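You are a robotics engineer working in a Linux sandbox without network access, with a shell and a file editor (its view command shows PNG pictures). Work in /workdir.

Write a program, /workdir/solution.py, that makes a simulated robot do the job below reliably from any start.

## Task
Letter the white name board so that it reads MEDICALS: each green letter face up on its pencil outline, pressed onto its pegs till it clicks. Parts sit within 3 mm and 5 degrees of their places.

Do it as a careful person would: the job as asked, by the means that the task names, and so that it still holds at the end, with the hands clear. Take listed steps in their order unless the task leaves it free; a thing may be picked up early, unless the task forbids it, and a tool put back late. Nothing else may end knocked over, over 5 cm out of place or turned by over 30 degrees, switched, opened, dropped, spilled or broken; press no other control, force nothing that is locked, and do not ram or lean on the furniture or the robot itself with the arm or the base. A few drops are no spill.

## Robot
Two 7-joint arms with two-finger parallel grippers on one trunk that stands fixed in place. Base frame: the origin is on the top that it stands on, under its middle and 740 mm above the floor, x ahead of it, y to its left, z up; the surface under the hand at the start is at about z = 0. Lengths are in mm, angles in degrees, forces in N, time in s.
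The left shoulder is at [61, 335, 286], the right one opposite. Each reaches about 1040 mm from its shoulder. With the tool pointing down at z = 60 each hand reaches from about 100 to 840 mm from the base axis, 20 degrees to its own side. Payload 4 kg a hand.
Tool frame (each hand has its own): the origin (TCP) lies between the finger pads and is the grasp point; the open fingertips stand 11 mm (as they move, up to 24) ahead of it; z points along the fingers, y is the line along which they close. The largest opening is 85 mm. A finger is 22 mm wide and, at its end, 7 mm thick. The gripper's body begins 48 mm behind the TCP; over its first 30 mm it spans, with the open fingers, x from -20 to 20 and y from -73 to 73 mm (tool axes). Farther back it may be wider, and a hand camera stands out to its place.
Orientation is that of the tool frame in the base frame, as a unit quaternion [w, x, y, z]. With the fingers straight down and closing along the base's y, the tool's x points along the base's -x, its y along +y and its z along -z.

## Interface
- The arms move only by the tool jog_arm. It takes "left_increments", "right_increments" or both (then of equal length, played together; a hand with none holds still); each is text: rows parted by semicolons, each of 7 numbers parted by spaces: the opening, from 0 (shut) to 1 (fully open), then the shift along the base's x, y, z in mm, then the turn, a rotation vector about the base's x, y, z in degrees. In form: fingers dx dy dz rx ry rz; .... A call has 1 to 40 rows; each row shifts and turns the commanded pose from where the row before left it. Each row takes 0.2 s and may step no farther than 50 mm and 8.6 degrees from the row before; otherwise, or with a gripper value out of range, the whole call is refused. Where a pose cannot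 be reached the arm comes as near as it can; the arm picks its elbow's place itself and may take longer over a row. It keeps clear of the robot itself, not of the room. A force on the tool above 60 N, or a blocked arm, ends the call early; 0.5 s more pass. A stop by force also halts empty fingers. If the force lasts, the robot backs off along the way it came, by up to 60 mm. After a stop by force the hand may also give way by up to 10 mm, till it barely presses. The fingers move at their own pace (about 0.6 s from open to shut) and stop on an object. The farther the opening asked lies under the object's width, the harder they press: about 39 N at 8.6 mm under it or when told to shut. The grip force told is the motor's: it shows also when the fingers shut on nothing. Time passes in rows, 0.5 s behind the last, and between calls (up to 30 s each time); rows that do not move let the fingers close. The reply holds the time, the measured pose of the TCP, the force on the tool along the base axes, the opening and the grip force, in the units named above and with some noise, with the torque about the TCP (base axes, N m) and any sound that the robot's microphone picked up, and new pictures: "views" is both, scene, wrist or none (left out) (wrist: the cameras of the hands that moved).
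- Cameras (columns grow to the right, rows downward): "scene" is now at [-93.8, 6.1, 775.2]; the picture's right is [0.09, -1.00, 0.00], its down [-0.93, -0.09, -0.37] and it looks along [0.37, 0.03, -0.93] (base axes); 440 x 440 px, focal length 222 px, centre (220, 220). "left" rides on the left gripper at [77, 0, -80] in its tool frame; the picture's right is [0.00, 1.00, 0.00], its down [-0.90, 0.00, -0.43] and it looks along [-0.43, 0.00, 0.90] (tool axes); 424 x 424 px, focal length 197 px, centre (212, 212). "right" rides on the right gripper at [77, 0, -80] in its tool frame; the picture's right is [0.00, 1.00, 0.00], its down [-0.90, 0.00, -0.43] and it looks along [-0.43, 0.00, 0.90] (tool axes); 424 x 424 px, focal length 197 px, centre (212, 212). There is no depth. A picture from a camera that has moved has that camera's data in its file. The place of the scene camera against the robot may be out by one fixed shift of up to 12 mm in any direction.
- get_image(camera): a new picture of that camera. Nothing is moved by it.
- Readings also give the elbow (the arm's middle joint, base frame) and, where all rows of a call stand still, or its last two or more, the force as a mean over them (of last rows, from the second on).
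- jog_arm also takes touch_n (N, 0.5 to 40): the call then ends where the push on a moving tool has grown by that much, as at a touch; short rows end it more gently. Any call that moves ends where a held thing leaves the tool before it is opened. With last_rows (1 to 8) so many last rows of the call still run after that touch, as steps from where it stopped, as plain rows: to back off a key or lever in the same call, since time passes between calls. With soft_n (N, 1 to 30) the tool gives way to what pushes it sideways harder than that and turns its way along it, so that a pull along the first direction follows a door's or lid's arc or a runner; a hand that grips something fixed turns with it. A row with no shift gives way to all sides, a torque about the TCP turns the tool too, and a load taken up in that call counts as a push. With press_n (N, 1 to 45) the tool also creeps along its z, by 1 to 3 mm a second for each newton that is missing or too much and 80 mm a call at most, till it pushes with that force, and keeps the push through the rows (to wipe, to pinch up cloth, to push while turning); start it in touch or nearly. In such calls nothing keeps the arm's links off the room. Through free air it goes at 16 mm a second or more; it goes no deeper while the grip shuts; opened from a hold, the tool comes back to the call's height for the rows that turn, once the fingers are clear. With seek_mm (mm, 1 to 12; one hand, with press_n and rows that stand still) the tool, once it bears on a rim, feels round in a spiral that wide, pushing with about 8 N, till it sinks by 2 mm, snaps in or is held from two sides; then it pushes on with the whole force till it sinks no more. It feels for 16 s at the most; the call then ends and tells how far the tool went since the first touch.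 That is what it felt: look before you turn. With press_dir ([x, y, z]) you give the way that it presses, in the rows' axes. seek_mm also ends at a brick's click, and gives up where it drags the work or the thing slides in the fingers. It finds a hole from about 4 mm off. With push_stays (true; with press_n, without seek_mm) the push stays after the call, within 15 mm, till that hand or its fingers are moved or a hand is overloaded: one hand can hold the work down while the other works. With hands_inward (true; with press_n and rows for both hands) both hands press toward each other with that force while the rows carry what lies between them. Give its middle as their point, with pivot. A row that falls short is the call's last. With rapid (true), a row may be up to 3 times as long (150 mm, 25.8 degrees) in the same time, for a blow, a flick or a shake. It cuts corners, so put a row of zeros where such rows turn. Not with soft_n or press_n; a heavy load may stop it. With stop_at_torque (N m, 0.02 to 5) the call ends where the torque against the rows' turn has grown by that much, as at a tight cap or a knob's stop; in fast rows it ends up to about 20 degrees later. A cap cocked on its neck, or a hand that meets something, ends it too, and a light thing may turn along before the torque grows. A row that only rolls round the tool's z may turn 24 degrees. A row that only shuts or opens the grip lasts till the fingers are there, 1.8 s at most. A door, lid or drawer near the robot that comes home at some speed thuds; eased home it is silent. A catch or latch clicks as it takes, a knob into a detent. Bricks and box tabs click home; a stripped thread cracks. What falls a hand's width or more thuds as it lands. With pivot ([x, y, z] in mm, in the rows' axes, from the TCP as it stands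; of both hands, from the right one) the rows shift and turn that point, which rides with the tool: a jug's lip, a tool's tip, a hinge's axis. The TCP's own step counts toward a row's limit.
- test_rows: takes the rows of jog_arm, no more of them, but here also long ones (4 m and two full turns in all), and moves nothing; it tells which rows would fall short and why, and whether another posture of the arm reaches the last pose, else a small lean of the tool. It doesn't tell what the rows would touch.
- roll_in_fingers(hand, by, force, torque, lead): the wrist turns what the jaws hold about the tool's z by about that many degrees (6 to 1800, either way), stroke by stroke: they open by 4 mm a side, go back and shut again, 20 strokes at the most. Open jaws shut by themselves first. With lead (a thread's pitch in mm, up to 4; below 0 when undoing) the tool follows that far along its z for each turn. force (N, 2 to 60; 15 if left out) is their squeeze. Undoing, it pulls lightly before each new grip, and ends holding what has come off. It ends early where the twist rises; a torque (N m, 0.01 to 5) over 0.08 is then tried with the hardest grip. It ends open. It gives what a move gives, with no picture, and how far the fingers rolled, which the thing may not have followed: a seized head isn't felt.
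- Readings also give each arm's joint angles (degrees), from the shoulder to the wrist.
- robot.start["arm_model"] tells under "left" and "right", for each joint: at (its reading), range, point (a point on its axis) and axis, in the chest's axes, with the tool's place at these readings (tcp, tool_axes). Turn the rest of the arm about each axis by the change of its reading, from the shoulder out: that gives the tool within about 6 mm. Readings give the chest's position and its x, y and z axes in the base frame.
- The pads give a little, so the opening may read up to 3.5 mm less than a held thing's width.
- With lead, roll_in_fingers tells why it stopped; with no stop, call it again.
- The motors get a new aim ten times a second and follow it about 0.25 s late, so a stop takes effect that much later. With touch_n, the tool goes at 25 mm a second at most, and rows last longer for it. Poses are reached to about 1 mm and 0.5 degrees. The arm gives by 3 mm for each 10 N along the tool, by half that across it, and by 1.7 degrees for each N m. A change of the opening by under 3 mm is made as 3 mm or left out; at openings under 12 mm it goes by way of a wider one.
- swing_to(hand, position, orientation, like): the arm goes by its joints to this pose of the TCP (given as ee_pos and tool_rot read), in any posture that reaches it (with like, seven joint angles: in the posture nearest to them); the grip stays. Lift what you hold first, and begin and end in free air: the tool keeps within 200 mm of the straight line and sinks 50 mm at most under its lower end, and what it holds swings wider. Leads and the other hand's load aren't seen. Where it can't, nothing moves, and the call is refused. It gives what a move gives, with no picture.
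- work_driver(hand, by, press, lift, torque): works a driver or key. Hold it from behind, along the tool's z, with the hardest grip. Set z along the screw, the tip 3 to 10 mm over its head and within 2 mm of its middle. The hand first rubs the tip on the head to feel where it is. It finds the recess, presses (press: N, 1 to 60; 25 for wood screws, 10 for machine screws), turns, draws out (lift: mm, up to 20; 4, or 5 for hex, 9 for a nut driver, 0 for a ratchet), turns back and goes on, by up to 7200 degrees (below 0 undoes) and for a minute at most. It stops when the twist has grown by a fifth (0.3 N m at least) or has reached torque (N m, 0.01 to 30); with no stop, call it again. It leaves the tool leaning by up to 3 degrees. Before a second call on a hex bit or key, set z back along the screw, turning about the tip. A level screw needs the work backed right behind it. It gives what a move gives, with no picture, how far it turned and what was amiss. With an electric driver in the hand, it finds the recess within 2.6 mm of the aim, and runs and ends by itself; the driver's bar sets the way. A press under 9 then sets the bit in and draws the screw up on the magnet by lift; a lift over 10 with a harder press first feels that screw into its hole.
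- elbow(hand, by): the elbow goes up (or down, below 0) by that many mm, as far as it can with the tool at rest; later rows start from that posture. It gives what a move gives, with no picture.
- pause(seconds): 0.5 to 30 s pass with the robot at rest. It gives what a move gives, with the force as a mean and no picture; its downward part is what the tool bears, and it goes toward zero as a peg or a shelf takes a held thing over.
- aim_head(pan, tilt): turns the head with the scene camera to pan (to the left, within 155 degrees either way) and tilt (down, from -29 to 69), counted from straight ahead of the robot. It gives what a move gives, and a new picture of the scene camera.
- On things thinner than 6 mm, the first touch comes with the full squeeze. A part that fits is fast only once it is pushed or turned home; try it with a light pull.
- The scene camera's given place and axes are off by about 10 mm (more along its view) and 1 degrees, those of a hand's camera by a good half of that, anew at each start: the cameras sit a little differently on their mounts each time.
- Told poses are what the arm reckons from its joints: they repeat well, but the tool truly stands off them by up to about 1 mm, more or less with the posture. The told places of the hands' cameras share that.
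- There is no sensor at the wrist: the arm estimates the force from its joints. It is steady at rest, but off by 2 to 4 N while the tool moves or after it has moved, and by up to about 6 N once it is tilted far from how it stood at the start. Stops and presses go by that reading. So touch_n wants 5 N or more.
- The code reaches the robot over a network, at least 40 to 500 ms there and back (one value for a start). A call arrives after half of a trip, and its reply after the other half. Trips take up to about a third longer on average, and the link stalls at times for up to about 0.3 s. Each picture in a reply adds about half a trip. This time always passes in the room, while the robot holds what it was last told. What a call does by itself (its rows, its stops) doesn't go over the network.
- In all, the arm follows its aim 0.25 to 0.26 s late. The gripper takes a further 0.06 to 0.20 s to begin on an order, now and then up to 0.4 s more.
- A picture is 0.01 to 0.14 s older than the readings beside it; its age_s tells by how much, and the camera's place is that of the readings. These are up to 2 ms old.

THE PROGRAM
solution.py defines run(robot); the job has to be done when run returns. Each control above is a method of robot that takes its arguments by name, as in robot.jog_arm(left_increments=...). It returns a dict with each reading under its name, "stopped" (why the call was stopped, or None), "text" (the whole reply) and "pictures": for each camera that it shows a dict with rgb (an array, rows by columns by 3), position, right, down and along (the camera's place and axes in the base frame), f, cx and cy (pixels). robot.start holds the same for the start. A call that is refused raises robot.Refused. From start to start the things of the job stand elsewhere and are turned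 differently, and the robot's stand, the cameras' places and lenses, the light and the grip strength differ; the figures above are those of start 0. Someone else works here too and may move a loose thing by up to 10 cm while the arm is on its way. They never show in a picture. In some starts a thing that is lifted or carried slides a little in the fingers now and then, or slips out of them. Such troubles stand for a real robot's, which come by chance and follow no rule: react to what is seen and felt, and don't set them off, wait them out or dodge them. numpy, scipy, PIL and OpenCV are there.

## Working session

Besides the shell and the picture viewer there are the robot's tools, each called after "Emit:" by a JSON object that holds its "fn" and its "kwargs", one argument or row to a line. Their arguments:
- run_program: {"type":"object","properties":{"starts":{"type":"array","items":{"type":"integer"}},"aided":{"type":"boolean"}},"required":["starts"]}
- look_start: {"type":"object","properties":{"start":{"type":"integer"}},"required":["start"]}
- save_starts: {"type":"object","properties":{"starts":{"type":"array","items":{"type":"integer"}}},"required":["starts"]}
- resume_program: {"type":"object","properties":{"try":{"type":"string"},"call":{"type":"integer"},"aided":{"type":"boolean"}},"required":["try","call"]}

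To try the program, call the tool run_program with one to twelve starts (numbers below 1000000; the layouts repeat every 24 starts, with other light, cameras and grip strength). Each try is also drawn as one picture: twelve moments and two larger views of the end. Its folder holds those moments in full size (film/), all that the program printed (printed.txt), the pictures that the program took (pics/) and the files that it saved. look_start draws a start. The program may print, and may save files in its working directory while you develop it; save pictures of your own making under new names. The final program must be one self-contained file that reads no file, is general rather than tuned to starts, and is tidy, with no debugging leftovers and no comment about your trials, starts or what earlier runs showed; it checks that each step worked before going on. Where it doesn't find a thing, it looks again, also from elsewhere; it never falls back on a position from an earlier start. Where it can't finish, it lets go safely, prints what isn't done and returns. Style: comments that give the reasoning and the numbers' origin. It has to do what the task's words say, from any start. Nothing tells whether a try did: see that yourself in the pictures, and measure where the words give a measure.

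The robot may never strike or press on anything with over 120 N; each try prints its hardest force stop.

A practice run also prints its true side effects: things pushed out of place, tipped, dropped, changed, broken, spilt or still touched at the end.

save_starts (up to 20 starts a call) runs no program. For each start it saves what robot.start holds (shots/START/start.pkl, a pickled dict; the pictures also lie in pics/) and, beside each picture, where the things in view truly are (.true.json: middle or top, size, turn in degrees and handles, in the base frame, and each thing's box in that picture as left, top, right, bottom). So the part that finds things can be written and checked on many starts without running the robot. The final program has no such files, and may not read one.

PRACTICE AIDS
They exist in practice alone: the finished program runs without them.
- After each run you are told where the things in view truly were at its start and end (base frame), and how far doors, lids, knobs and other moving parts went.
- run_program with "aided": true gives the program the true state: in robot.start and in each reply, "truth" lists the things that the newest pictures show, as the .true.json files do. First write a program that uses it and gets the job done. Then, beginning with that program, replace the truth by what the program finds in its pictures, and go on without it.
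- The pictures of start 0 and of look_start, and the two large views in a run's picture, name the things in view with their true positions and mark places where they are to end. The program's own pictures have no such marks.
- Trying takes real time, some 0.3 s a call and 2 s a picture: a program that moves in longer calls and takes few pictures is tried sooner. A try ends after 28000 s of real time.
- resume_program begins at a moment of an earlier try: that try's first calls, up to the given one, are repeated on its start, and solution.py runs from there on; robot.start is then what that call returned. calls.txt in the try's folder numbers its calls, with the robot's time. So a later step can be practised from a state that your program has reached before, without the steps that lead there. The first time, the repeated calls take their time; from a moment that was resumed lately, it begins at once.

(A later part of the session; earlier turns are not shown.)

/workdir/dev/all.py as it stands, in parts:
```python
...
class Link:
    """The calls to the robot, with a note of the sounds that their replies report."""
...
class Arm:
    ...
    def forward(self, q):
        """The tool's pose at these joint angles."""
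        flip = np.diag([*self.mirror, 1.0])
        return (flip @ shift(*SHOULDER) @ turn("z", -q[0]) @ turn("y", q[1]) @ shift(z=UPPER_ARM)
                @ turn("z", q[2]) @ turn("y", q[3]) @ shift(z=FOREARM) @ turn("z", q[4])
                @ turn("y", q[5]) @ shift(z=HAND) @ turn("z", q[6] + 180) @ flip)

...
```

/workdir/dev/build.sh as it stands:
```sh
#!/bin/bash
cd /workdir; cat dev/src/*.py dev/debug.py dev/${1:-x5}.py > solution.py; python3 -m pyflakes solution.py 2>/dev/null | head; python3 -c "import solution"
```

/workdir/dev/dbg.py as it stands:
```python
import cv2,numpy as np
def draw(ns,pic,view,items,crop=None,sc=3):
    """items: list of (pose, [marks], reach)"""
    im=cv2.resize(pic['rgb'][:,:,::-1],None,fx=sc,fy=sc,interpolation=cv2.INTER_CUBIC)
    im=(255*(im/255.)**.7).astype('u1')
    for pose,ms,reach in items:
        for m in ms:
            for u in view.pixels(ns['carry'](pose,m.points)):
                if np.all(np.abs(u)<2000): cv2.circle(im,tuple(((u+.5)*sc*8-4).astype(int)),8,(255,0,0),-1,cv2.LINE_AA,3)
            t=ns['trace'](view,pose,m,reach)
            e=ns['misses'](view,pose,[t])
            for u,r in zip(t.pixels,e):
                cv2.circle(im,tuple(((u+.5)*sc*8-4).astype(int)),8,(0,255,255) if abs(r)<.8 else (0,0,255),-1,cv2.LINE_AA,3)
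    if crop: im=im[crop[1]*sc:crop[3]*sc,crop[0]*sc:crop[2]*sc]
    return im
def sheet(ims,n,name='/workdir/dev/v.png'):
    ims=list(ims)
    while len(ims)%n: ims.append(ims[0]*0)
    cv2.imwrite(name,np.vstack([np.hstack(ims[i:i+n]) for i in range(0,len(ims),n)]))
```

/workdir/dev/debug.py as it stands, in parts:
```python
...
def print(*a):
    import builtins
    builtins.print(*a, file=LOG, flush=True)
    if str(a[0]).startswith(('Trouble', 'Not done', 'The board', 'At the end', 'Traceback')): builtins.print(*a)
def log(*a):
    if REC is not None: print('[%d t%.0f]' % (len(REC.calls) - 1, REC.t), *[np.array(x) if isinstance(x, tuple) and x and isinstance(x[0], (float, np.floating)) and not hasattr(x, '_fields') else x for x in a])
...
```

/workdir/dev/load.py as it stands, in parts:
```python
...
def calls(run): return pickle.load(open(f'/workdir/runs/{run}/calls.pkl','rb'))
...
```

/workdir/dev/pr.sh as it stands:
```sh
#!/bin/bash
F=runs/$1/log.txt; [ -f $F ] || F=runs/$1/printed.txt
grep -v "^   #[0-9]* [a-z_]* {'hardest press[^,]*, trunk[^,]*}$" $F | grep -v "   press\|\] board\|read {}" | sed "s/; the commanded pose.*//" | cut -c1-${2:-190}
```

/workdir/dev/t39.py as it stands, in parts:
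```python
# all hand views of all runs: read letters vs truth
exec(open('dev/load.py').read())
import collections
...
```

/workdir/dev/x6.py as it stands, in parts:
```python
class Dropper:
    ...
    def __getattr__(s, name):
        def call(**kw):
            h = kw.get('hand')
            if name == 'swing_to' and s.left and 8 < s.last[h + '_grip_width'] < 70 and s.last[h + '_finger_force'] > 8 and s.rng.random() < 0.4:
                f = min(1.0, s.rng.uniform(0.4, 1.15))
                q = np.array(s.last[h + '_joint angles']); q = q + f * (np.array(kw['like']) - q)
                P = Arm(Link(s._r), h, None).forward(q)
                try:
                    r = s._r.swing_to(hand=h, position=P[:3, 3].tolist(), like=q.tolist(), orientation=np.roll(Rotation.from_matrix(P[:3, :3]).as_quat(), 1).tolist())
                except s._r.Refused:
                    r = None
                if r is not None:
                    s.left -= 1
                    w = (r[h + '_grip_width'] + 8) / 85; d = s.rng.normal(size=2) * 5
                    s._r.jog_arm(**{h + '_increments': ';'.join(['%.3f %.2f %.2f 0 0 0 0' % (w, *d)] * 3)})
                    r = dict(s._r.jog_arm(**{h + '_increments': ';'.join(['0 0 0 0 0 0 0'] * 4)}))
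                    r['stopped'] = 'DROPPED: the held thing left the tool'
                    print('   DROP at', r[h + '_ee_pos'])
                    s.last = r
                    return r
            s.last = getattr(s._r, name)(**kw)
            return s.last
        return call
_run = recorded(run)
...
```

Emit:
{"fn": "run_program", "kwargs": {
  "starts": [57,31,37,51,72,73,74,76],
  "aided": true
}}

```text
start 57: the program ran to its end; ended at 19 s after 5 calls; force stops 0; side effects: none; picture: runs/019_start57/film.png
truly, at the start (base frame, mm): name board middle [201.0, 4.0, 13.0], turned -77.0 degrees; letter m middle [453.0, 391.0, 8.0], turned 153.0 degrees; letter e middle [500.0, 42.0, 8.0], turned 2.0 degrees; letter d middle [372.0, 66.0, 8.0], turned -144.0 degrees; letter i middle [527.0, 141.0, 7.0], turned -27.0 degrees; letter c middle [419.0, -237.0, 8.0], turned 173.0 degrees; letter a middle [444.0, -77.0, 8.0], turned -104.0 degrees; letter l middle [383.0, 285.0, 8.0], turned 59.0 degrees; letter s middle [400.0, 178.0, 8.0], turned 19.0 degrees; steel parts dish middle [640.0, -20.0, 21.0], turned 90.0 degrees; insulating tape middle [660.0, -190.0, 10.0], turned 90.0 degrees; duct tape middle [640.0, 380.0, 24.0], turned 90.0 degrees; cross screwdriver middle [348.0, -405.0, 15.0], turned -180.0 degrees; spring clamp middle [670.0, 181.0, 12.0], turned -110.0 degrees
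truly, at the end (base frame, mm): name board middle [201.0, 4.0, 13.0], turned -77.0 degrees; letter m middle [453.0, 391.0, 8.0], turned 153.0 degrees; letter e middle [500.0, 42.0, 8.0], turned 2.0 degrees; letter d middle [372.0, 66.0, 8.0], turned -144.0 degrees; letter i middle [527.0, 141.0, 7.0], turned -27.0 degrees; letter c middle [419.0, -237.0, 8.0], turned 173.0 degrees; letter a middle [444.0, -77.0, 8.0], turned -104.0 degrees; letter l middle [383.0, 285.0, 8.0], turned 59.0 degrees; letter s middle [400.0, 178.0, 8.0], turned 19.0 degrees
Traceback (most recent call last):
  File "solution.py", line 1675, in run
    main(REC)
    ~~~~^^^^^
  File "solution.py", line 1631, in run
    job.step()
    ~~~~~~~~^^
  File "solution.py", line 1602, in step
    return self.search()
           ~~~~~~~~~~~^^
  File "solution.py", line 1284, in search
    self.look_around(self.arms, self.leads.pop(0), (-120, 0, 60, -60, 120)[self.surveys % 5])
    ~~~~~~~~~~~~~~~~^^^^^^^^^^^^^^^^^^^^^^^^^^^^^^^^^^^^^^^^^^^^^^^^^^^^^^^^^^^^^^^^^^^^^^^^^
  File "solution.py", line 1273, in look_around
    view = self.aim(arms, point, 250, aside)
  File "solution.py", line 1178, in aim
    self.engage(arm)
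    ~~~~~~~~~~~^^^^^
  File "solution.py", line 1198, in engage
    views.append(self.aim([arm], carry(self.board, (x, 0, 0)), distance, aside))
                 ~~~~~~~~^^^^^^^^^^^^^^^^^^^^^^^^^^^^^^^^^^^^^^^^^^^^^^^^^^^^^^
  File "solution.py", line 1179, in aim
    arm.travel(pose)
    ~~~~~~~~~~^^^^^^
  File "solution.py", line 986, in travel
    if direct < max(fine, detour + 0.2) and self.swing(goal, target):
                                            ~~~~~~~~~~^^^^^^^^^^^^^^
  File "solution.py", line 966, in swing
    self.reply = self.link.call(
                 ~~~~~~~~~~~~~~^
  File "solution.py", line 792, in call
    reply = getattr(self.robot, control)(**arguments)
  File "solution.py", line 1648, in call
    r = getattr(s._r, name)(**kw)
  File "solution.py", line 1688, in call
    if name == 'swing_to' and s.left and 8 < s.last[h + '_grip_width'] < 70 and s.last[h + '_finger_force'] > 8 and s.rng.random() < 0.4:
                                             ~~~~~~^^^^^^^^^^^^^^^^^^^
KeyError: 'right_grip_width'

start 31: the program ran to its end; ended at 19 s after 5 calls; force stops 0; side effects: none; picture: runs/019_start31/film.png
truly, at the start (base frame, mm): name board middle [216.0, -39.0, 13.0], turned -91.0 degrees; letter m middle [403.0, 122.0, 8.0], turned 8.0 degrees; letter e middle [377.0, -175.0, 8.0], turned -155.0 degrees; letter d middle [463.0, -71.0, 8.0], turned -27.0 degrees; letter i middle [322.0, -334.0, 7.0], turned -74.0 degrees; letter c middle [439.0, -257.0, 8.0], turned 172.0 degrees; letter a middle [378.0, -85.0, 8.0], turned -118.0 degrees; letter l middle [346.0, 270.0, 8.0], turned 46.0 degrees; letter s middle [352.0, 3.0, 8.0], turned -26.0 degrees; spring clamp middle [620.0, 131.0, 12.0], turned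 -110.0 degrees; steel parts dish middle [590.0, -70.0, 21.0], turned 90.0 degrees; cross screwdriver middle [298.0, -455.0, 15.0], turned -180.0 degrees; insulating tape middle [610.0, -240.0, 10.0], turned 90.0 degrees; name slat middle [418.0, -590.0, 6.0], turned -90.0 degrees; hours slat middle [356.0, -600.0, 6.0], turned -90.0 degrees; duct tape middle [590.0, 330.0, 24.0], turned 90.0 degrees
truly, at the end (base frame, mm): name board middle [216.0, -39.0, 13.0], turned -91.0 degrees; letter m middle [403.0, 122.0, 8.0], turned 8.0 degrees; letter e middle [377.0, -175.0, 8.0], turned -155.0 degrees; letter d middle [463.0, -71.0, 8.0], turned -27.0 degrees; letter i middle [322.0, -334.0, 7.0], turned -74.0 degrees; letter c middle [439.0, -257.0, 8.0], turned 172.0 degrees; letter a middle [378.0, -85.0, 8.0], turned -118.0 degrees; letter l middle [346.0, 270.0, 8.0], turned 46.0 degrees; letter s middle [352.0, 3.0, 8.0], turned -26.0 degrees
Traceback (most recent call last):
  File "solution.py", line 1675, in run
    main(REC)
    ~~~~^^^^^
  File "solution.py", line 1631, in run
    job.step()
    ~~~~~~~~^^
  File "solution.py", line 1602, in step
    return self.search()
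           ~~~~~~~~~~~^^
  File "solution.py", line 1284, in search
    self.look_around(self.arms, self.leads.pop(0), (-120, 0, 60, -60, 120)[self.surveys % 5])
    ~~~~~~~~~~~~~~~~^^^^^^^^^^^^^^^^^^^^^^^^^^^^^^^^^^^^^^^^^^^^^^^^^^^^^^^^^^^^^^^^^^^^^^^^^
  File "solution.py", line 1273, in look_around
    view = self.aim(arms, point, 250, aside)
  File "solution.py", line 1178, in aim
    self.engage(arm)
    ~~~~~~~~~~~^^^^^
  File "solution.py", line 1198, in engage
    views.append(self.aim([arm], carry(self.board, (x, 0, 0)), distance, aside))
                 ~~~~~~~~^^^^^^^^^^^^^^^^^^^^^^^^^^^^^^^^^^^^^^^^^^^^^^^^^^^^^^
  File "solution.py", line 1179, in aim
    arm.travel(pose)
    ~~~~~~~~~~^^^^^^
  File "solution.py", line 986, in travel
    if direct < max(fine, detour + 0.2) and self.swing(goal, target):
                                            ~~~~~~~~~~^^^^^^^^^^^^^^
  File "solution.py", line 966, in swing
    self.reply = self.link.call(
                 ~~~~~~~~~~~~~~^
  File "solution.py", line 792, in call
    reply = getattr(self.robot, control)(**arguments)
  File "solution.py", line 1648, in call
    r = getattr(s._r, name)(**kw)
  File "solution.py", line 1688, in call
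    if name == 'swing_to' and s.left and 8 < s.last[h + '_grip_width'] < 70 and s.last[h + '_finger_force'] > 8 and s.rng.random() < 0.4:
                                             ~~~~~~^^^^^^^^^^^^^^^^^^^
KeyError: 'right_grip_width'

start 37: the program ran to its end; ended at 19 s after 5 calls; force stops 0; side effects: none; picture: runs/019_start37/film.png
truly, at the start (base frame, mm): name board middle [166.0, 24.0, 13.0], turned 98.0 degrees; letter m middle [283.0, 404.0, 8.0], turned 158.0 degrees; letter e middle [269.0, -289.0, 8.0], turned 128.0 degrees; letter d middle [472.0, 183.0, 8.0], turned 50.0 degrees; letter i middle [400.0, -164.0, 7.0], turned -87.0 degrees; letter c middle [421.0, -245.0, 8.0], turned 90.0 degrees; letter a middle [350.0, 125.0, 8.0], turned -162.0 degrees; letter l middle [390.0, 229.0, 8.0], turned 163.0 degrees; letter s middle [171.0, 316.0, 8.0], turned 22.0 degrees; insulating tape middle [610.0, -140.0, 10.0], turned 90.0 degrees; cross screwdriver middle [298.0, -355.0, 15.0], turned -180.0 degrees; name slat middle [418.0, -490.0, 6.0], turned -90.0 degrees; spring clamp middle [620.0, 231.0, 12.0], turned -110.0 degrees; steel parts dish middle [590.0, 30.0, 21.0], turned 90.0 degrees; hours slat middle [356.0, -500.0, 6.0], turned -90.0 degrees; leaflet middle [582.0, -580.0, 133.0], turned -90.0 degrees
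truly, at the end (base frame, mm): name board middle [166.0, 24.0, 13.0], turned 98.0 degrees; letter m middle [283.0, 404.0, 8.0], turned 158.0 degrees; letter e middle [269.0, -289.0, 8.0], turned 128.0 degrees; letter d middle [472.0, 183.0, 8.0], turned 50.0 degrees; letter i middle [400.0, -164.0, 7.0], turned -87.0 degrees; letter c middle [421.0, -245.0, 8.0], turned 90.0 degrees; letter a middle [350.0, 125.0, 8.0], turned -162.0 degrees; letter l middle [390.0, 229.0, 8.0], turned 163.0 degrees; letter s middle [171.0, 316.0, 8.0], turned 22.0 degrees
Traceback (most recent call last):
  File "solution.py", line 1675, in run
    main(REC)
    ~~~~^^^^^
  File "solution.py", line 1631, in run
    job.step()
    ~~~~~~~~^^
  File "solution.py", line 1602, in step
    return self.search()
           ~~~~~~~~~~~^^
  File "solution.py", line 1284, in search
    self.look_around(self.arms, self.leads.pop(0), (-120, 0, 60, -60, 120)[self.surveys % 5])
    ~~~~~~~~~~~~~~~~^^^^^^^^^^^^^^^^^^^^^^^^^^^^^^^^^^^^^^^^^^^^^^^^^^^^^^^^^^^^^^^^^^^^^^^^^
  File "solution.py", line 1273, in look_around
    view = self.aim(arms, point, 250, aside)
  File "solution.py", line 1178, in aim
    self.engage(arm)
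    ~~~~~~~~~~~^^^^^
  File "solution.py", line 1198, in engage
    views.append(self.aim([arm], carry(self.board, (x, 0, 0)), distance, aside))
                 ~~~~~~~~^^^^^^^^^^^^^^^^^^^^^^^^^^^^^^^^^^^^^^^^^^^^^^^^^^^^^^
  File "solution.py", line 1179, in aim
    arm.travel(pose)
    ~~~~~~~~~~^^^^^^
  File "solution.py", line 986, in travel
    if direct < max(fine, detour + 0.2) and self.swing(goal, target):
                                            ~~~~~~~~~~^^^^^^^^^^^^^^
  File "solution.py", line 966, in swing
    self.reply = self.link.call(
                 ~~~~~~~~~~~~~~^
  File "solution.py", line 792, in call
    reply = getattr(self.robot, control)(**arguments)
  File "solution.py", line 1648, in call
    r = getattr(s._r, name)(**kw)
  File "solution.py", line 1688, in call
    if name == 'swing_to' and s.left and 8 < s.last[h + '_grip_width'] < 70 and s.last[h + '_finger_force'] > 8 and s.rng.random() < 0.4:
                                             ~~~~~~^^^^^^^^^^^^^^^^^^^
KeyError: 'left_grip_width'

start 51: the program ran to its end; ended at 18 s after 5 calls; force stops 0; side effects: none; picture: runs/019_start51/film.png
truly, at the start (base frame, mm): name board middle [274.0, -15.0, 13.0], turned -84.0 degrees; letter m middle [415.0, 202.0, 8.0], turned -174.0 degrees; letter e middle [465.0, -206.0, 8.0], turned -166.0 degrees; letter d middle [510.0, -101.0, 8.0], turned 77.0 degrees; letter i middle [574.0, -185.0, 7.0], turned 26.0 degrees; letter c middle [436.0, -327.0, 8.0], turned 115.0 degrees; letter a middle [462.0, 25.0, 8.0], turned -127.0 degrees; letter l middle [261.0, 310.0, 8.0], turned -6.0 degrees; letter s middle [439.0, 281.0, 8.0], turned 22.0 degrees; spring clamp middle [670.0, 181.0, 12.0], turned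 -110.0 degrees; insulating tape middle [660.0, -190.0, 10.0], turned 90.0 degrees; steel parts dish middle [640.0, -20.0, 21.0], turned 90.0 degrees; cross screwdriver middle [348.0, -405.0, 15.0], turned -180.0 degrees; duct tape middle [640.0, 380.0, 24.0], turned 90.0 degrees; name slat middle [468.0, -540.0, 6.0], turned -90.0 degrees; hours slat middle [406.0, -550.0, 6.0], turned -90.0 degrees
truly, at the end (base frame, mm): name board middle [274.0, -15.0, 13.0], turned -84.0 degrees; letter m middle [415.0, 202.0, 8.0], turned -174.0 degrees; letter e middle [465.0, -206.0, 8.0], turned -166.0 degrees; letter d middle [510.0, -101.0, 8.0], turned 77.0 degrees; letter i middle [574.0, -185.0, 7.0], turned 26.0 degrees; letter c middle [436.0, -327.0, 8.0], turned 115.0 degrees; letter a middle [462.0, 25.0, 8.0], turned -127.0 degrees; letter l middle [261.0, 310.0, 8.0], turned -6.0 degrees; letter s middle [439.0, 281.0, 8.0], turned 22.0 degrees
Traceback (most recent call last):
  File "solution.py", line 1675, in run
    main(REC)
    ~~~~^^^^^
  File "solution.py", line 1631, in run
    job.step()
    ~~~~~~~~^^
  File "solution.py", line 1602, in step
    return self.search()
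           ~~~~~~~~~~~^^
  File "solution.py", line 1284, in search
    self.look_around(self.arms, self.leads.pop(0), (-120, 0, 60, -60, 120)[self.surveys % 5])
    ~~~~~~~~~~~~~~~~^^^^^^^^^^^^^^^^^^^^^^^^^^^^^^^^^^^^^^^^^^^^^^^^^^^^^^^^^^^^^^^^^^^^^^^^^
  File "solution.py", line 1273, in look_around
    view = self.aim(arms, point, 250, aside)
  File "solution.py", line 1178, in aim
    self.engage(arm)
    ~~~~~~~~~~~^^^^^
  File "solution.py", line 1198, in engage
    views.append(self.aim([arm], carry(self.board, (x, 0, 0)), distance, aside))
                 ~~~~~~~~^^^^^^^^^^^^^^^^^^^^^^^^^^^^^^^^^^^^^^^^^^^^^^^^^^^^^^
  File "solution.py", line 1179, in aim
    arm.travel(pose)
    ~~~~~~~~~~^^^^^^
  File "solution.py", line 986, in travel
    if direct < max(fine, detour + 0.2) and self.swing(goal, target):
                                            ~~~~~~~~~~^^^^^^^^^^^^^^
  File "solution.py", line 966, in swing
    self.reply = self.link.call(
                 ~~~~~~~~~~~~~~^
  File "solution.py", line 792, in call
    reply = getattr(self.robot, control)(**arguments)
  File "solution.py", line 1648, in call
    r = getattr(s._r, name)(**kw)
  File "solution.py", line 1688, in call
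    if name == 'swing_to' and s.left and 8 < s.last[h + '_grip_width'] < 70 and s.last[h + '_finger_force'] > 8 and s.rng.random() < 0.4:
                                             ~~~~~~^^^^^^^^^^^^^^^^^^^
KeyError: 'left_grip_width'

start 72: the program ran to its end; ended at 18 s after 5 calls; force stops 0; side effects: none; picture: runs/019_start72/film.png
truly, at the start (base frame, mm): name board middle [206.0, -38.0, 13.0], turned -83.0 degrees; letter m middle [402.0, -133.0, 8.0], turned 145.0 degrees; letter e middle [546.0, -142.0, 8.0], turned -65.0 degrees; letter d middle [331.0, 397.0, 8.0], turned 163.0 degrees; letter i middle [349.0, -5.0, 7.0], turned 163.0 degrees; letter c middle [357.0, -275.0, 8.0], turned 60.0 degrees; letter a middle [453.0, -248.0, 8.0], turned -30.0 degrees; letter l middle [424.0, 125.0, 8.0], turned 94.0 degrees; letter s middle [509.0, 89.0, 8.0], turned -1.0 degrees; cross screwdriver middle [348.0, -405.0, 15.0], turned -180.0 degrees; steel parts dish middle [640.0, -20.0, 21.0], turned 90.0 degrees; spring clamp middle [670.0, 181.0, 12.0], turned -110.0 degrees; insulating tape middle [660.0, -190.0, 10.0], turned 90.0 degrees; name slat middle [468.0, -540.0, 6.0], turned -90.0 degrees; hours slat middle [406.0, -550.0, 6.0], turned -90.0 degrees; duct tape middle [640.0, 380.0, 24.0], turned 90.0 degrees
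truly, at the end (base frame, mm): name board middle [206.0, -38.0, 13.0], turned -83.0 degrees; letter m middle [402.0, -133.0, 8.0], turned 145.0 degrees; letter e middle [546.0, -142.0, 8.0], turned -65.0 degrees; letter d middle [331.0, 397.0, 8.0], turned 163.0 degrees; letter i middle [349.0, -5.0, 7.0], turned 163.0 degrees; letter c middle [357.0, -275.0, 8.0], turned 60.0 degrees; letter a middle [453.0, -248.0, 8.0], turned -30.0 degrees; letter l middle [424.0, 125.0, 8.0], turned 94.0 degrees; letter s middle [509.0, 89.0, 8.0], turned -1.0 degrees
Traceback (most recent call last):
  File "solution.py", line 1675, in run
    main(REC)
    ~~~~^^^^^
  File "solution.py", line 1631, in run
    job.step()
    ~~~~~~~~^^
  File "solution.py", line 1602, in step
    return self.search()
           ~~~~~~~~~~~^^
  File "solution.py", line 1284, in search
    self.look_around(self.arms, self.leads.pop(0), (-120, 0, 60, -60, 120)[self.surveys % 5])
    ~~~~~~~~~~~~~~~~^^^^^^^^^^^^^^^^^^^^^^^^^^^^^^^^^^^^^^^^^^^^^^^^^^^^^^^^^^^^^^^^^^^^^^^^^
  File "solution.py", line 1273, in look_around
    view = self.aim(arms, point, 250, aside)
  File "solution.py", line 1178, in aim
    self.engage(arm)
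    ~~~~~~~~~~~^^^^^
  File "solution.py", line 1198, in engage
    views.append(self.aim([arm], carry(self.board, (x, 0, 0)), distance, aside))
                 ~~~~~~~~^^^^^^^^^^^^^^^^^^^^^^^^^^^^^^^^^^^^^^^^^^^^^^^^^^^^^^
  File "solution.py", line 1179, in aim
    arm.travel(pose)
    ~~~~~~~~~~^^^^^^
  File "solution.py", line 986, in travel
    if direct < max(fine, detour + 0.2) and self.swing(goal, target):
                                            ~~~~~~~~~~^^^^^^^^^^^^^^
  File "solution.py", line 966, in swing
    self.reply = self.link.call(
                 ~~~~~~~~~~~~~~^
  File "solution.py", line 792, in call
    reply = getattr(self.robot, control)(**arguments)
  File "solution.py", line 1648, in call
    r = getattr(s._r, name)(**kw)
  File "solution.py", line 1688, in call
    if name == 'swing_to' and s.left and 8 < s.last[h + '_grip_width'] < 70 and s.last[h + '_finger_force'] > 8 and s.rng.random() < 0.4:
                                             ~~~~~~^^^^^^^^^^^^^^^^^^^
KeyError: 'right_grip_width'

start 73: the program ran to its end; ended at 18 s after 5 calls; force stops 0; side effects: none; picture: runs/019_start73/film.png
truly, at the start (base frame, mm): name board middle [269.0, 60.0, 13.0], turned 83.0 degrees; letter m middle [503.0, 211.0, 8.0], turned 151.0 degrees; letter e middle [421.0, 13.0, 8.0], turned -88.0 degrees; letter d middle [552.0, 322.0, 8.0], turned -45.0 degrees; letter i middle [449.0, -178.0, 7.0], turned -23.0 degrees; letter c middle [519.0, -190.0, 8.0], turned 9.0 degrees; letter a middle [499.0, 104.0, 8.0], turned 130.0 degrees; letter l middle [335.0, 377.0, 8.0], turned 116.0 degrees; letter s middle [442.0, 385.0, 8.0], turned -108.0 degrees; spring clamp middle [670.0, 281.0, 12.0], turned -110.0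 degrees; steel parts dish middle [640.0, 80.0, 21.0], turned 90.0 degrees; cross screwdriver middle [348.0, -305.0, 15.0], turned -180.0 degrees; duct tape middle [640.0, 480.0, 24.0], turned 90.0 degrees; insulating tape middle [660.0, -90.0, 10.0], turned 90.0 degrees
truly, at the end (base frame, mm): name board middle [269.0, 60.0, 13.0], turned 83.0 degrees; letter m middle [503.0, 211.0, 8.0], turned 151.0 degrees; letter e middle [421.0, 13.0, 8.0], turned -88.0 degrees; letter d middle [552.0, 322.0, 8.0], turned -45.0 degrees; letter i middle [449.0, -178.0, 7.0], turned -23.0 degrees; letter c middle [519.0, -190.0, 8.0], turned 9.0 degrees; letter a middle [499.0, 104.0, 8.0], turned 130.0 degrees; letter l middle [335.0, 377.0, 8.0], turned 116.0 degrees; letter s middle [442.0, 385.0, 8.0], turned -108.0 degrees
Traceback (most recent call last):
  File "solution.py", line 1675, in run
    main(REC)
    ~~~~^^^^^
  File "solution.py", line 1631, in run
    job.step()
    ~~~~~~~~^^
  File "solution.py", line 1602, in step
    return self.search()
           ~~~~~~~~~~~^^
  File "solution.py", line 1284, in search
    self.look_around(self.arms, self.leads.pop(0), (-120, 0, 60, -60, 120)[self.surveys % 5])
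    ~~~~~~~~~~~~~~~~^^^^^^^^^^^^^^^^^^^^^^^^^^^^^^^^^^^^^^^^^^^^^^^^^^^^^^^^^^^^^^^^^^^^^^^^^
  File "solution.py", line 1273, in look_around
    view = self.aim(arms, point, 250, aside)
  File "solution.py", line 1178, in aim
    self.engage(arm)
    ~~~~~~~~~~~^^^^^
  File "solution.py", line 1198, in engage
    views.append(self.aim([arm], carry(self.board, (x, 0, 0)), distance, aside))
                 ~~~~~~~~^^^^^^^^^^^^^^^^^^^^^^^^^^^^^^^^^^^^^^^^^^^^^^^^^^^^^^
  File "solution.py", line 1179, in aim
    arm.travel(pose)
    ~~~~~~~~~~^^^^^^
  File "solution.py", line 986, in travel
    if direct < max(fine, detour + 0.2) and self.swing(goal, target):
                                            ~~~~~~~~~~^^^^^^^^^^^^^^
  File "solution.py", line 966, in swing
    self.reply = self.link.call(
                 ~~~~~~~~~~~~~~^
  File "solution.py", line 792, in call
    reply = getattr(self.robot, control)(**arguments)
  File "solution.py", line 1648, in call
    r = getattr(s._r, name)(**kw)
  File "solution.py", line 1688, in call
    if name == 'swing_to' and s.left and 8 < s.last[h + '_grip_width'] < 70 and s.last[h + '_finger_force'] > 8 and s.rng.random() < 0.4:
                                             ~~~~~~^^^^^^^^^^^^^^^^^^^
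KeyError: 'left_grip_width'

start 74: the program ran to its end; ended at 18 s after 5 calls; force stops 0; side effects: none; picture: runs/019_start74/film.png
truly, at the start (base frame, mm): name board middle [251.0, -33.0, 13.0], turned 85.0 degrees; letter m middle [531.0, -101.0, 8.0], turned -169.0 degrees; letter e middle [400.0, -118.0, 8.0], turned -93.0 degrees; letter d middle [412.0, 359.0, 8.0], turned -6.0 degrees; letter i middle [454.0, -238.0, 7.0], turned 131.0 degrees; letter c middle [442.0, -23.0, 8.0], turned -54.0 degrees; letter a middle [412.0, 77.0, 8.0], turned -148.0 degrees; letter l middle [280.0, 282.0, 8.0], turned -149.0 degrees; letter s middle [487.0, 269.0, 8.0], turned -137.0 degrees; cross screwdriver middle [348.0, -305.0, 15.0], turned -180.0 degrees; name slat middle [468.0, -440.0, 6.0], turned -90.0 degrees; hours slat middle [406.0, -450.0, 6.0], turned -90.0 degrees; insulating tape middle [660.0, -90.0, 10.0], turned 90.0 degrees; leaflet middle [632.0, -530.0, 133.0], turned -90.0 degrees; steel parts dish middle [640.0, 80.0, 21.0], turned 90.0 degrees; spring clamp middle [670.0, 281.0, 12.0], turned -110.0 degrees
truly, at the end (base frame, mm): name board middle [251.0, -33.0, 13.0], turned 85.0 degrees; letter m middle [531.0, -101.0, 8.0], turned -169.0 degrees; letter e middle [400.0, -118.0, 8.0], turned -93.0 degrees; letter d middle [412.0, 359.0, 8.0], turned -6.0 degrees; letter i middle [454.0, -238.0, 7.0], turned 131.0 degrees; letter c middle [442.0, -23.0, 8.0], turned -54.0 degrees; letter a middle [412.0, 77.0, 8.0], turned -148.0 degrees; letter l middle [280.0, 282.0, 8.0], turned -149.0 degrees; letter s middle [487.0, 269.0, 8.0], turned -137.0 degrees
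Traceback (most recent call last):
  File "solution.py", line 1675, in run
    main(REC)
    ~~~~^^^^^
  File "solution.py", line 1631, in run
    job.step()
    ~~~~~~~~^^
  File "solution.py", line 1602, in step
    return self.search()
           ~~~~~~~~~~~^^
  File "solution.py", line 1284, in search
    self.look_around(self.arms, self.leads.pop(0), (-120, 0, 60, -60, 120)[self.surveys % 5])
    ~~~~~~~~~~~~~~~~^^^^^^^^^^^^^^^^^^^^^^^^^^^^^^^^^^^^^^^^^^^^^^^^^^^^^^^^^^^^^^^^^^^^^^^^^
  File "solution.py", line 1273, in look_around
    view = self.aim(arms, point, 250, aside)
  File "solution.py", line 1178, in aim
    self.engage(arm)
    ~~~~~~~~~~~^^^^^
  File "solution.py", line 1198, in engage
    views.append(self.aim([arm], carry(self.board, (x, 0, 0)), distance, aside))
                 ~~~~~~~~^^^^^^^^^^^^^^^^^^^^^^^^^^^^^^^^^^^^^^^^^^^^^^^^^^^^^^
  File "solution.py", line 1179, in aim
    arm.travel(pose)
    ~~~~~~~~~~^^^^^^
  File "solution.py", line 986, in travel
    if direct < max(fine, detour + 0.2) and self.swing(goal, target):
                                            ~~~~~~~~~~^^^^^^^^^^^^^^
  File "solution.py", line 966, in swing
    self.reply = self.link.call(
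                 ~~~~~~~~~~~~~~^
  File "solution.py", line 792, in call
    reply = getattr(self.robot, control)(**arguments)
  File "solution.py", line 1648, in call
    r = getattr(s._r, name)(**kw)
  File "solution.py", line 1688, in call
    if name == 'swing_to' and s.left and 8 < s.last[h + '_grip_width'] < 70 and s.last[h + '_finger_force'] > 8 and s.rng.random() < 0.4:
                                             ~~~~~~^^^^^^^^^^^^^^^^^^^
KeyError: 'left_grip_width'

start 76: the program ran to its end; ended at 17 s after 5 calls; force stops 0; side effects: none; picture: runs/019_start76/film.png
truly, at the start (base frame, mm): name board middle [223.0, 19.0, 13.0], turned -93.0 degrees; letter m middle [497.0, -153.0, 8.0], turned 3.0 degrees; letter e middle [363.0, -183.0, 8.0], turned 113.0 degrees; letter d middle [429.0, 217.0, 8.0], turned 1.0 degrees; letter i middle [463.0, -245.0, 7.0], turned -103.0 degrees; letter c middle [386.0, -297.0, 8.0], turned 98.0 degrees; letter a middle [400.0, 45.0, 8.0], turned -29.0 degrees; letter l middle [161.0, 346.0, 8.0], turned 12.0 degrees; letter s middle [405.0, 315.0, 8.0], turned -95.0 degrees; insulating tape middle [610.0, -140.0, 10.0], turned 90.0 degrees; steel parts dish middle [590.0, 30.0, 21.0], turned 90.0 degrees; cross screwdriver middle [298.0, -355.0, 15.0], turned -180.0 degrees; spring clamp middle [620.0, 231.0, 12.0], turned -110.0 degrees; name slat middle [418.0, -490.0, 6.0], turned -90.0 degrees; duct tape middle [590.0, 430.0, 24.0], turned 90.0 degrees; hours slat middle [356.0, -500.0, 6.0], turned -90.0 degrees
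truly, at the end (base frame, mm): name board middle [223.0, 19.0, 13.0], turned -93.0 degrees; letter m middle [497.0, -153.0, 8.0], turned 3.0 degrees; letter e middle [363.0, -183.0, 8.0], turned 113.0 degrees; letter d middle [429.0, 217.0, 8.0], turned 1.0 degrees; letter i middle [463.0, -245.0, 7.0], turned -103.0 degrees; letter c middle [386.0, -297.0, 8.0], turned 98.0 degrees; letter a middle [400.0, 45.0, 8.0], turned -29.0 degrees; letter l middle [161.0, 346.0, 8.0], turned 12.0 degrees; letter s middle [405.0, 315.0, 8.0], turned -95.0 degrees
Traceback (most recent call last):
  File "solution.py", line 1675, in run
    main(REC)
    ~~~~^^^^^
  File "solution.py", line 1631, in run
    job.step()
    ~~~~~~~~^^
  File "solution.py", line 1602, in step
    return self.search()
           ~~~~~~~~~~~^^
  File "solution.py", line 1284, in search
    self.look_around(self.arms, self.leads.pop(0), (-120, 0, 60, -60, 120)[self.surveys % 5])
    ~~~~~~~~~~~~~~~~^^^^^^^^^^^^^^^^^^^^^^^^^^^^^^^^^^^^^^^^^^^^^^^^^^^^^^^^^^^^^^^^^^^^^^^^^
  File "solution.py", line 1273, in look_around
    view = self.aim(arms, point, 250, aside)
  File "solution.py", line 1178, in aim
    self.engage(arm)
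    ~~~~~~~~~~~^^^^^
  File "solution.py", line 1198, in engage
    views.append(self.aim([arm], carry(self.board, (x, 0, 0)), distance, aside))
                 ~~~~~~~~^^^^^^^^^^^^^^^^^^^^^^^^^^^^^^^^^^^^^^^^^^^^^^^^^^^^^^
  File "solution.py", line 1179, in aim
    arm.travel(pose)
    ~~~~~~~~~~^^^^^^
  File "solution.py", line 986, in travel
    if direct < max(fine, detour + 0.2) and self.swing(goal, target):
                                            ~~~~~~~~~~^^^^^^^^^^^^^^
  File "solution.py", line 966, in swing
    self.reply = self.link.call(
                 ~~~~~~~~~~~~~~^
  File "solution.py", line 792, in call
    reply = getattr(self.robot, control)(**arguments)
  File "solution.py", line 1648, in call
    r = getattr(s._r, name)(**kw)
  File "solution.py", line 1688, in call
    if name == 'swing_to' and s.left and 8 < s.last[h + '_grip_width'] < 70 and s.last[h + '_finger_force'] > 8 and s.rng.random() < 0.4:
                                             ~~~~~~^^^^^^^^^^^^^^^^^^^
KeyError: 'right_grip_width'
```

```bash
cd /workdir && python3 - <<'E'
p='dev/x6.py'; s=open(p).read()
s=s.replace('''            s.last = getattr(s._r, name)(**kw)
            return s.last
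''','''            r = getattr(s._r, name)(**kw)
            if 'left_grip_width' in r: s.last = r
            return r
''')
s=s.replace("Arm(Link(s._r), h, None).forward(q)","Arm(Link(s), h, None).forward(q)")
open(p,'w').write(s)
p='dev/debug.py'; s=open(p).read()
s=s.replace('''    if str(a[0]).startswith(('Trouble', 'Not done', 'The board', 'At the end', 'Traceback')): builtins.print(*a)
''','''    if str(a[0]).startswith(('Not done', 'The board', 'At the end')): builtins.print(*a, '| troubles', len(TR), sorted(set(TR))[:5])
    if str(a[0]).startswith('Trouble'): TR.append(str(a[1])[-28:])
    if str(a[0]).startswith('Traceback'): builtins.print(a[0][-300:])
TR = []
''')
open(p,'w').write(s)
E
dev/build.sh x6; rm -rf runs/019_*
```

```text
(no output)
```

Emit:
{"fn": "run_program", "kwargs": {
  "starts": [57],
  "aided": true
}}

```text
start 57: the program ran to its end; ended at 3275 s after 1435 calls; force stops 0; side effects: none; picture: runs/020_start57/film.png
truly, at the start (base frame, mm): name board middle [201.0, 4.0, 13.0], turned -77.0 degrees; letter m middle [453.0, 391.0, 8.0], turned 153.0 degrees; letter e middle [500.0, 42.0, 8.0], turned 2.0 degrees; letter d middle [372.0, 66.0, 8.0], turned -144.0 degrees; letter i middle [527.0, 141.0, 7.0], turned -27.0 degrees; letter c middle [419.0, -237.0, 8.0], turned 173.0 degrees; letter a middle [444.0, -77.0, 8.0], turned -104.0 degrees; letter l middle [383.0, 285.0, 8.0], turned 59.0 degrees; letter s middle [400.0, 178.0, 8.0], turned 19.0 degrees; steel parts dish middle [640.0, -20.0, 21.0], turned 90.0 degrees; insulating tape middle [660.0, -190.0, 10.0], turned 90.0 degrees; duct tape middle [640.0, 380.0, 24.0], turned 90.0 degrees; cross screwdriver middle [348.0, -405.0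, 15.0], turned -180.0 degrees; spring clamp middle [670.0, 181.0, 12.0], turned -110.0 degrees
truly, at the end (base frame, mm): name board middle [202.0, 4.0, 13.0], turned -77.0 degrees; letter m middle [144.0, 165.0, 26.0], turned -77.0 degrees; letter e middle [157.0, 108.0, 26.0], turned -77.0 degrees; letter d middle [169.0, 56.0, 26.0], turned -77.0 degrees; letter i middle [178.0, 16.0, 26.0], turned 103.0 degrees; letter c middle [188.0, -23.0, 26.0], turned -77.0 degrees; letter a middle [552.0, -33.0, 8.0], turned -175.0 degrees; letter l middle [397.0, -53.0, 8.0], turned 155.0 degrees; letter s middle [222.0, -171.0, 26.0], turned -77.0 degrees
Not done: A L | troubles 42 ['A slipped out of the fingers', 'C slipped out of the fingers', 'L slipped out of the fingers', "didn't get where it was sent", "e A doesn't go onto its pegs"]
```

```bash
cd /workdir && cat > dev/drops.py <<'E'
exec(open('dev/load.py').read())
for run in sys.argv[1:]:
    C=calls(run); T={}
    for i,(name,kw,r) in enumerate(C):
        if not isinstance(r,dict): continue
        if 'left the tool' in str(r.get('stopped')):
            hand=kw.get('hand') or [k[:-11] for k in kw if k.endswith('increments')][0]
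            before=dict(T); after={}
            for _,_,q in C[i:i+8]:
                if isinstance(q,dict):
                    for t in q.get('truth') or []: after.setdefault(t['name'],t)
            ch=[(k[7:],t['centre'],t['tilt']) for k,t in after.items() if k.startswith('letter') and k in before and norm(np.subtract(t['centre'],before[k]['centre']))>8]
            print(run,i,r['stopped'][:7],r[hand+'_ee_pos'],ch)
        for t in r.get('truth') or []: T[t['name']]=t
E
python3 dev/drops.py 020_start57; dev/pr.sh 020_start57 150 | grep -v "hover\|grip \|miss\|section\|holes\|via\|hand . " | sed -n 1,110p
```

```text
020_start57 20 DROPPED [209.5, -49.7, 95.3] [('c', [208.0, -39.0, 30.0], 11)]
020_start57 77 stopped [208.5, -44.9, 94.8] []
020_start57 96 DROPPED [336.5, -55.6, 95.7] [('s', [341.0, -51.0, 8.0], 0)]
020_start57 109 DROPPED [520.0, 216.8, 93.6] [('i', [517.0, 201.0, 8.0], 0)]
020_start57 121 DROPPED [481.4, 141.8, 95.1] [('i', [488.0, 158.0, 8.0], 0)]
020_start57 169 DROPPED [270.1, -110.9, 95.0] [('s', [269.0, -125.0, 26.0], 0)]
020_start57 181 DROPPED [190.7, -52.9, 95.1] [('a', [214.0, -99.0, 29.0], 166)]
020_start57 426 stopped [384.7, -57.0, 94.6] [('a', [392.0, -78.0, 8.0], 180)]
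020_start57 456 stopped [401.9, -34.1, 97.7] [('a', [395.0, -38.0, 8.0], 180)]
020_start57 487 stopped [393.5, -20.9, 94.7] [('a', [398.0, -29.0, 8.0], 180)]
020_start57 526 stopped [216.5, -59.8, 93.4] [('a', [244.0, -93.0, 26.0], 180)]
020_start57 641 stopped [355.6, -46.2, 89.9] [('l', [386.0, -53.0, 8.0], 0)]
020_start57 680 stopped [405.3, -16.9, 94.9] [('l', [397.0, -52.0, 8.0], 90)]
020_start57 783 stopped [270.6, -70.6, 97.3] [('a', [317.0, -78.0, 17.0], 159)]
020_start57 1013 stopped [475.9, 51.9, 95.3] [('a', [480.0, 51.0, 8.0], 180)]
020_start57 1075 stopped [466.3, -4.8, 77.2] []
020_start57 1290 stopped [448.8, 59.6, 95.3] [('a', [455.0, 41.0, 8.0], 0)]
020_start57 1404 stopped [533.7, -21.8, 94.5] [('a', [553.0, -33.0, 9.0], 1)]
   POSTURE [12.2 -2.  12.2 79.8  0.1 90.1  0. ] [-0.   -1.6   0.   79.46 -0.   90.14  0.  ]
[5 t18] leads [[269.0, -609.0], [431.0, -235.0], [669.0, -184.0], [452.0, -72.0], [511.0, 47.0], [384.0, 74.0], [537.0, 147.0], [412.0, 187.0], [395.0
[7 t23] BOARD [-2.24 -2.58  7.92  0.24  0.3   1.43]
[9 t28] BOARD [ 1.88  3.26  8.48 -0.28  0.35 -0.04]
[11 t36] BOARD [-5.51 -4.63  8.9   0.43 -0.23  0.06]
[11 t36] calibrated right [-4.58 -5.22  6.78 -0.15  0.38  0.41] [201.1    4.2   18.     0.     0.   -76.79] 0.2557815857706832
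[11 t36] read {'A': ([444.4, -75.7, 0.0], 0), 'D': ([371.6, 66.8, 0.0], 0)}
[13 t42] read {'C': ([419.0, -236.9, 0.0], 0), 'A': ([443.7, -76.0, 0.0], 0)}
[13 t42] PLAN C right 0.0 Grip(x=2.5, y=0, heading=180, width=54, pressing=0) True tilt 0
[16 t47] read {'C': ([419.1, -236.5, 0.0], 0)}
   DROP at [209.5, -49.7, 95.3]
   #20 swing_to {'stopped': 'DROPPED: the held thing left the tool'}
Trouble: the right hand lost its letter
[24 t68] lies M 0.0 [0. 0. 0. 0. 0. 0.]
[24 t68] lies E 0.0 [0. 0. 0. 0. 0. 0.]
[24 t68] lies D 0.0 [0. 0. 0. 0. 0. 0.]
[24 t68] lies I 0.0 [0. 0. 0. 0. 0. 0.]
[24 t68] lies C 0.03 [-0.02  0.24 -0.03 -0.    0.    0.16]
[24 t68] lies A 0.0 [0. 0. 0. 0. 0. 0.]
[24 t68] lies L 0.0 [0. 0. 0. 0. 0. 0.]
[24 t68] lies S 0.0 [0. 0. 0. 0. 0. 0.]
[24 t68] read {'C': ([207.1, -37.8, 21.5], 10)}
[24 t68] PLAN A right 0.21 Grip(x=-9, y=0, heading=180, width=54, pressing=0) True tilt 0
[27 t74] read {'A': ([443.5, -76.1, 0.0], 0)}
Trouble: the right hand didn't get where it was sent
[34 t90] spot [375. -50.   0.] -100.0
[40 t101] down [-0.17  0.28  1.62  0.03 -0.05 -0.06]
[42 t105] PLAN D right 0.23 Grip(x=-7, y=0, heading=180, width=54, pressing=0) True tilt 0
[45 t110] read {'E': ([500.3, 43.3, 0.0], 0), 'D': ([371.7, 66.6, 0.0], 0), 'S': ([399.6, 179.3, 0.0], 0)}
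[54 t130] touch D [ 0.36  0.22  1.4   0.09 -0.    0.12] -1.4
   #59 jog_arm {'heard': 'snap'}
[63 t142] lies D 1.0 [ 0.02 -0.27  0.02 -0.02 -0.01 -0.49]
[66 t150] BOARD [ 2.83  9.7  -8.48  0.66 -0.14 -0.09]
[68 t154] BOARD [-12.56  -4.25  -7.56   0.35   0.56  -0.09]
[70 t160] BOARD [19.33 -4.44 -8.59  0.25 -0.58  0.1 ]
[70 t160] calibrated left [  5.26  -0.66 -11.47   0.58   0.26   0.16] [200.83   4.    18.     0.     0.   -76.89] 0.29240621554808505
[70 t160] read {'A': ([375.0, -51.1, 0.0], 0), 'C': ([207.8, -40.0, 22.0], 0)}
[70 t160] read {'C': ([205.9, -39.4, 19.9], 11)}
[70 t160] PLAN C left 0.07 Grip(x=2.5, y=0, heading=0, width=54, pressing=0) True tilt 0
[73 t167] read {'C': ([207.7, -37.4, 22.3], 12)}
   #77 jog_arm {'stopped': 'stopped in row 5 (left hand): the held thing left the tool
Trouble: the C slipped out of the fingers
[82 t183] lies M 0.0 [0. 0. 0. 0. 0. 0.]
[82 t183] lies E 0.0 [0. 0. 0. 0. 0. 0.]
[82 t183] lies I 0.0 [0. 0. 0. 0. 0. 0.]
[82 t183] lies C 0.04 [-1.61  7.14  0.01 -0.    0.    0.05]
[82 t183] lies A 0.0 [0. 0. 0. 0. 0. 0.]
[82 t183] lies L 0.0 [0. 0. 0. 0. 0. 0.]
[82 t183] lies S 0.0 [0. 0. 0. 0. 0. 0.]
[82 t183] read {'A': ([374.8, -50.8, 0.0], 0), 'C': ([207.4, -40.4, 21.8], 9)}
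[82 t183] PLAN A left 0.15 Grip(x=-9, y=0, heading=0, width=54, pressing=0) True tilt 0
[85 t189] read {'A': ([374.8, -51.4, 0.0], 0)}
Trouble: the fingers didn't close on the A
[88 t199] PLAN S left 0.73 Grip(x=0, y=0, heading=0, width=54, pressing=0) True tilt 0
[92 t208] read {'I': ([520.4, 145.4, 6.2], 90), 'S': ([399.4, 178.1, 0.0], 0)}
   DROP at [336.5, -55.6, 95.7]
   #96 swing_to {'stopped': 'DROPPED: the held thing left the tool'}
   POSTURE [ 54.   36.3  -0.4  98.1   0.4  45.4 -14.6] [72.17 41.67  0.   86.78 -0.   51.55  4.73]
Trouble: the left hand lost its letter
[100 t228] BOARD None
[100 t228] read {'A': ([374.5, -113.5, 0.0], 0), 'S': ([340.7, -50.9, 0.0], 0), 'E': ([499.6, 42.8, 0.0], 0)}
[100 t228] PLAN I left 0.3 Grip(x=0, y=0, heading=0, width=54, pressing=0) False tilt 60
[103 t236] read {'E': ([499.6, 41.7, 0.0], 0), 'I': ([519.1, 143.8, 6.2], 90)}
[106 t244] spot [525. 200.   0.] 20.0
   DROP at [520.0, 216.8, 93.6]
   #109 swing_to {'stopped': 'DROPPED: the held thing left the tool'}
Trouble: the left hand lost its letter
[114 t270] read {'E': ([499.6, 41.8, 0.0], 0), 'I': ([516.6, 201.1, 0.0], 0)}
[114 t270] PLAN I left 0.0 Grip(x=0, y=0, heading=0, width=54, pressing=0) True tilt 0
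[117 t276] read {'I': ([516.4, 200.9, 0.0], 0)}
   DROP at [481.4, 141.8, 95.1]
   #121 swing_to {'stopped': 'DROPPED: the held thing left the tool'}
   POSTURE [ 23.9  35.3   0.2 100.4  -0.5  44.6 -18.8] [ 69.47  23.66   0.   124.33  -0.    32.01   7.43]
Trouble: the left hand lost its letter
[125 t294] read {'E': ([499.8, 41.8, 0.0], 0), 'I': ([487.6, 158.0, 0.0], 0)}
[125 t294] PLAN A left 0.38 Grip(x=-9, y=0, heading=0, width=54, pressing=0) True tilt 0
[128 t301] read {'A': ([374.5, -113.8, 0.0], 0)}
Trouble: the left hand didn't get where it was sent
[135 t317] spot [400.  50.   0.] 20.0
[141 t330] down [ 0.26  0.02  0.44 -0.32 -0.02  0.18]
[143 t334] PLAN I left 0.7 Grip(x=0, y=0, heading=0, width=54, pressing=0) True tilt 0
[146 t338] read {'I': ([487.2, 158.1, 0.0], 0)}
[155 t357] touch I [ 0.28 -0.93  2.64 -0.27  0.21  0.18] 3.4
   #158 jog_arm {'heard': 'snap'}
[162 t366] lies I 1.0 [-0.12  0.03 -0.14  0.01  0.    0.2 ]
[162 t366] PLAN S left 1.5 Grip(x=0, y=0, heading=180, width=54, pressing=0) True tilt 0
[165 t371] read {'S': ([340.4, -51.1, 0.0], 0)}
   DROP at [270.1, -110.9, 95.0]
   #169 swing_to {'stopped': 'DROPPED: the held thing left the tool'}
Trouble: the left hand lost its letter
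[173 t390] BOARD None
[173 t390] read {'S': ([268.3, -124.7, 18.0], 0), 'C': ([206.6, -39.1, 20.7], 9)}
[173 t390] PLAN A right 1.64 Grip(x=-9, y=0, heading=0, width=54, pressing=0) True tilt 0
[177 t401] read {'E': ([500.4, 43.3, 0.0], 0), 'A': ([401.1, 51.1, 0.0], 0)}
   DROP at [190.7, -52.9, 95.1]
   #181 swing_to {'stopped': 'DROPPED: the held thing left the tool'}
Trouble: the right hand lost its letter
[185 t430] lies M 0.0 [0. 0. 0. 0. 0. 0.]
[185 t430] lies E 0.0 [0. 0. 0. 0. 0. 0.]
[185 t430] lies C 0.04 [-0.56  0.87 -0.01 -0.   -0.   -0.06]
[185 t430] lies A 0.05 [ 0.7  -1.91  0.01  0.    0.   -0.  ]
[185 t430] lies L 0.06 [-0.25  1.08 -0.05 -0.    0.    0.06]
[185 t430] lies S 0.0 [0. 0. 0. 0. 0. 0.]
[185 t430] read {'C': ([207.5, -39.7, 21.5], 9)}
[185 t430] PLAN C right 1.24 Grip(x=2.5, y=0, heading=180, width=54, pressing=0) True tilt 0
[188 t437] read {'A': ([214.8, -98.5, 22.6], 14), 'C': ([207.2, -39.0, 21.9], 10)}
[197 t456] touch C [ 0.12 -0.31  1.24 -0.16 -0.12 -0.22] -0.3
   #201 jog_arm {'heard': 'snap'}
[205 t466] lies C 0.97 [-0.01 -0.02  0.01 -0.   -0.01 -0.16]
[205 t466] PLAN S right 1.94 Grip(x=0, y=0, heading=0, width=54, pressing=0) True tilt -10
```

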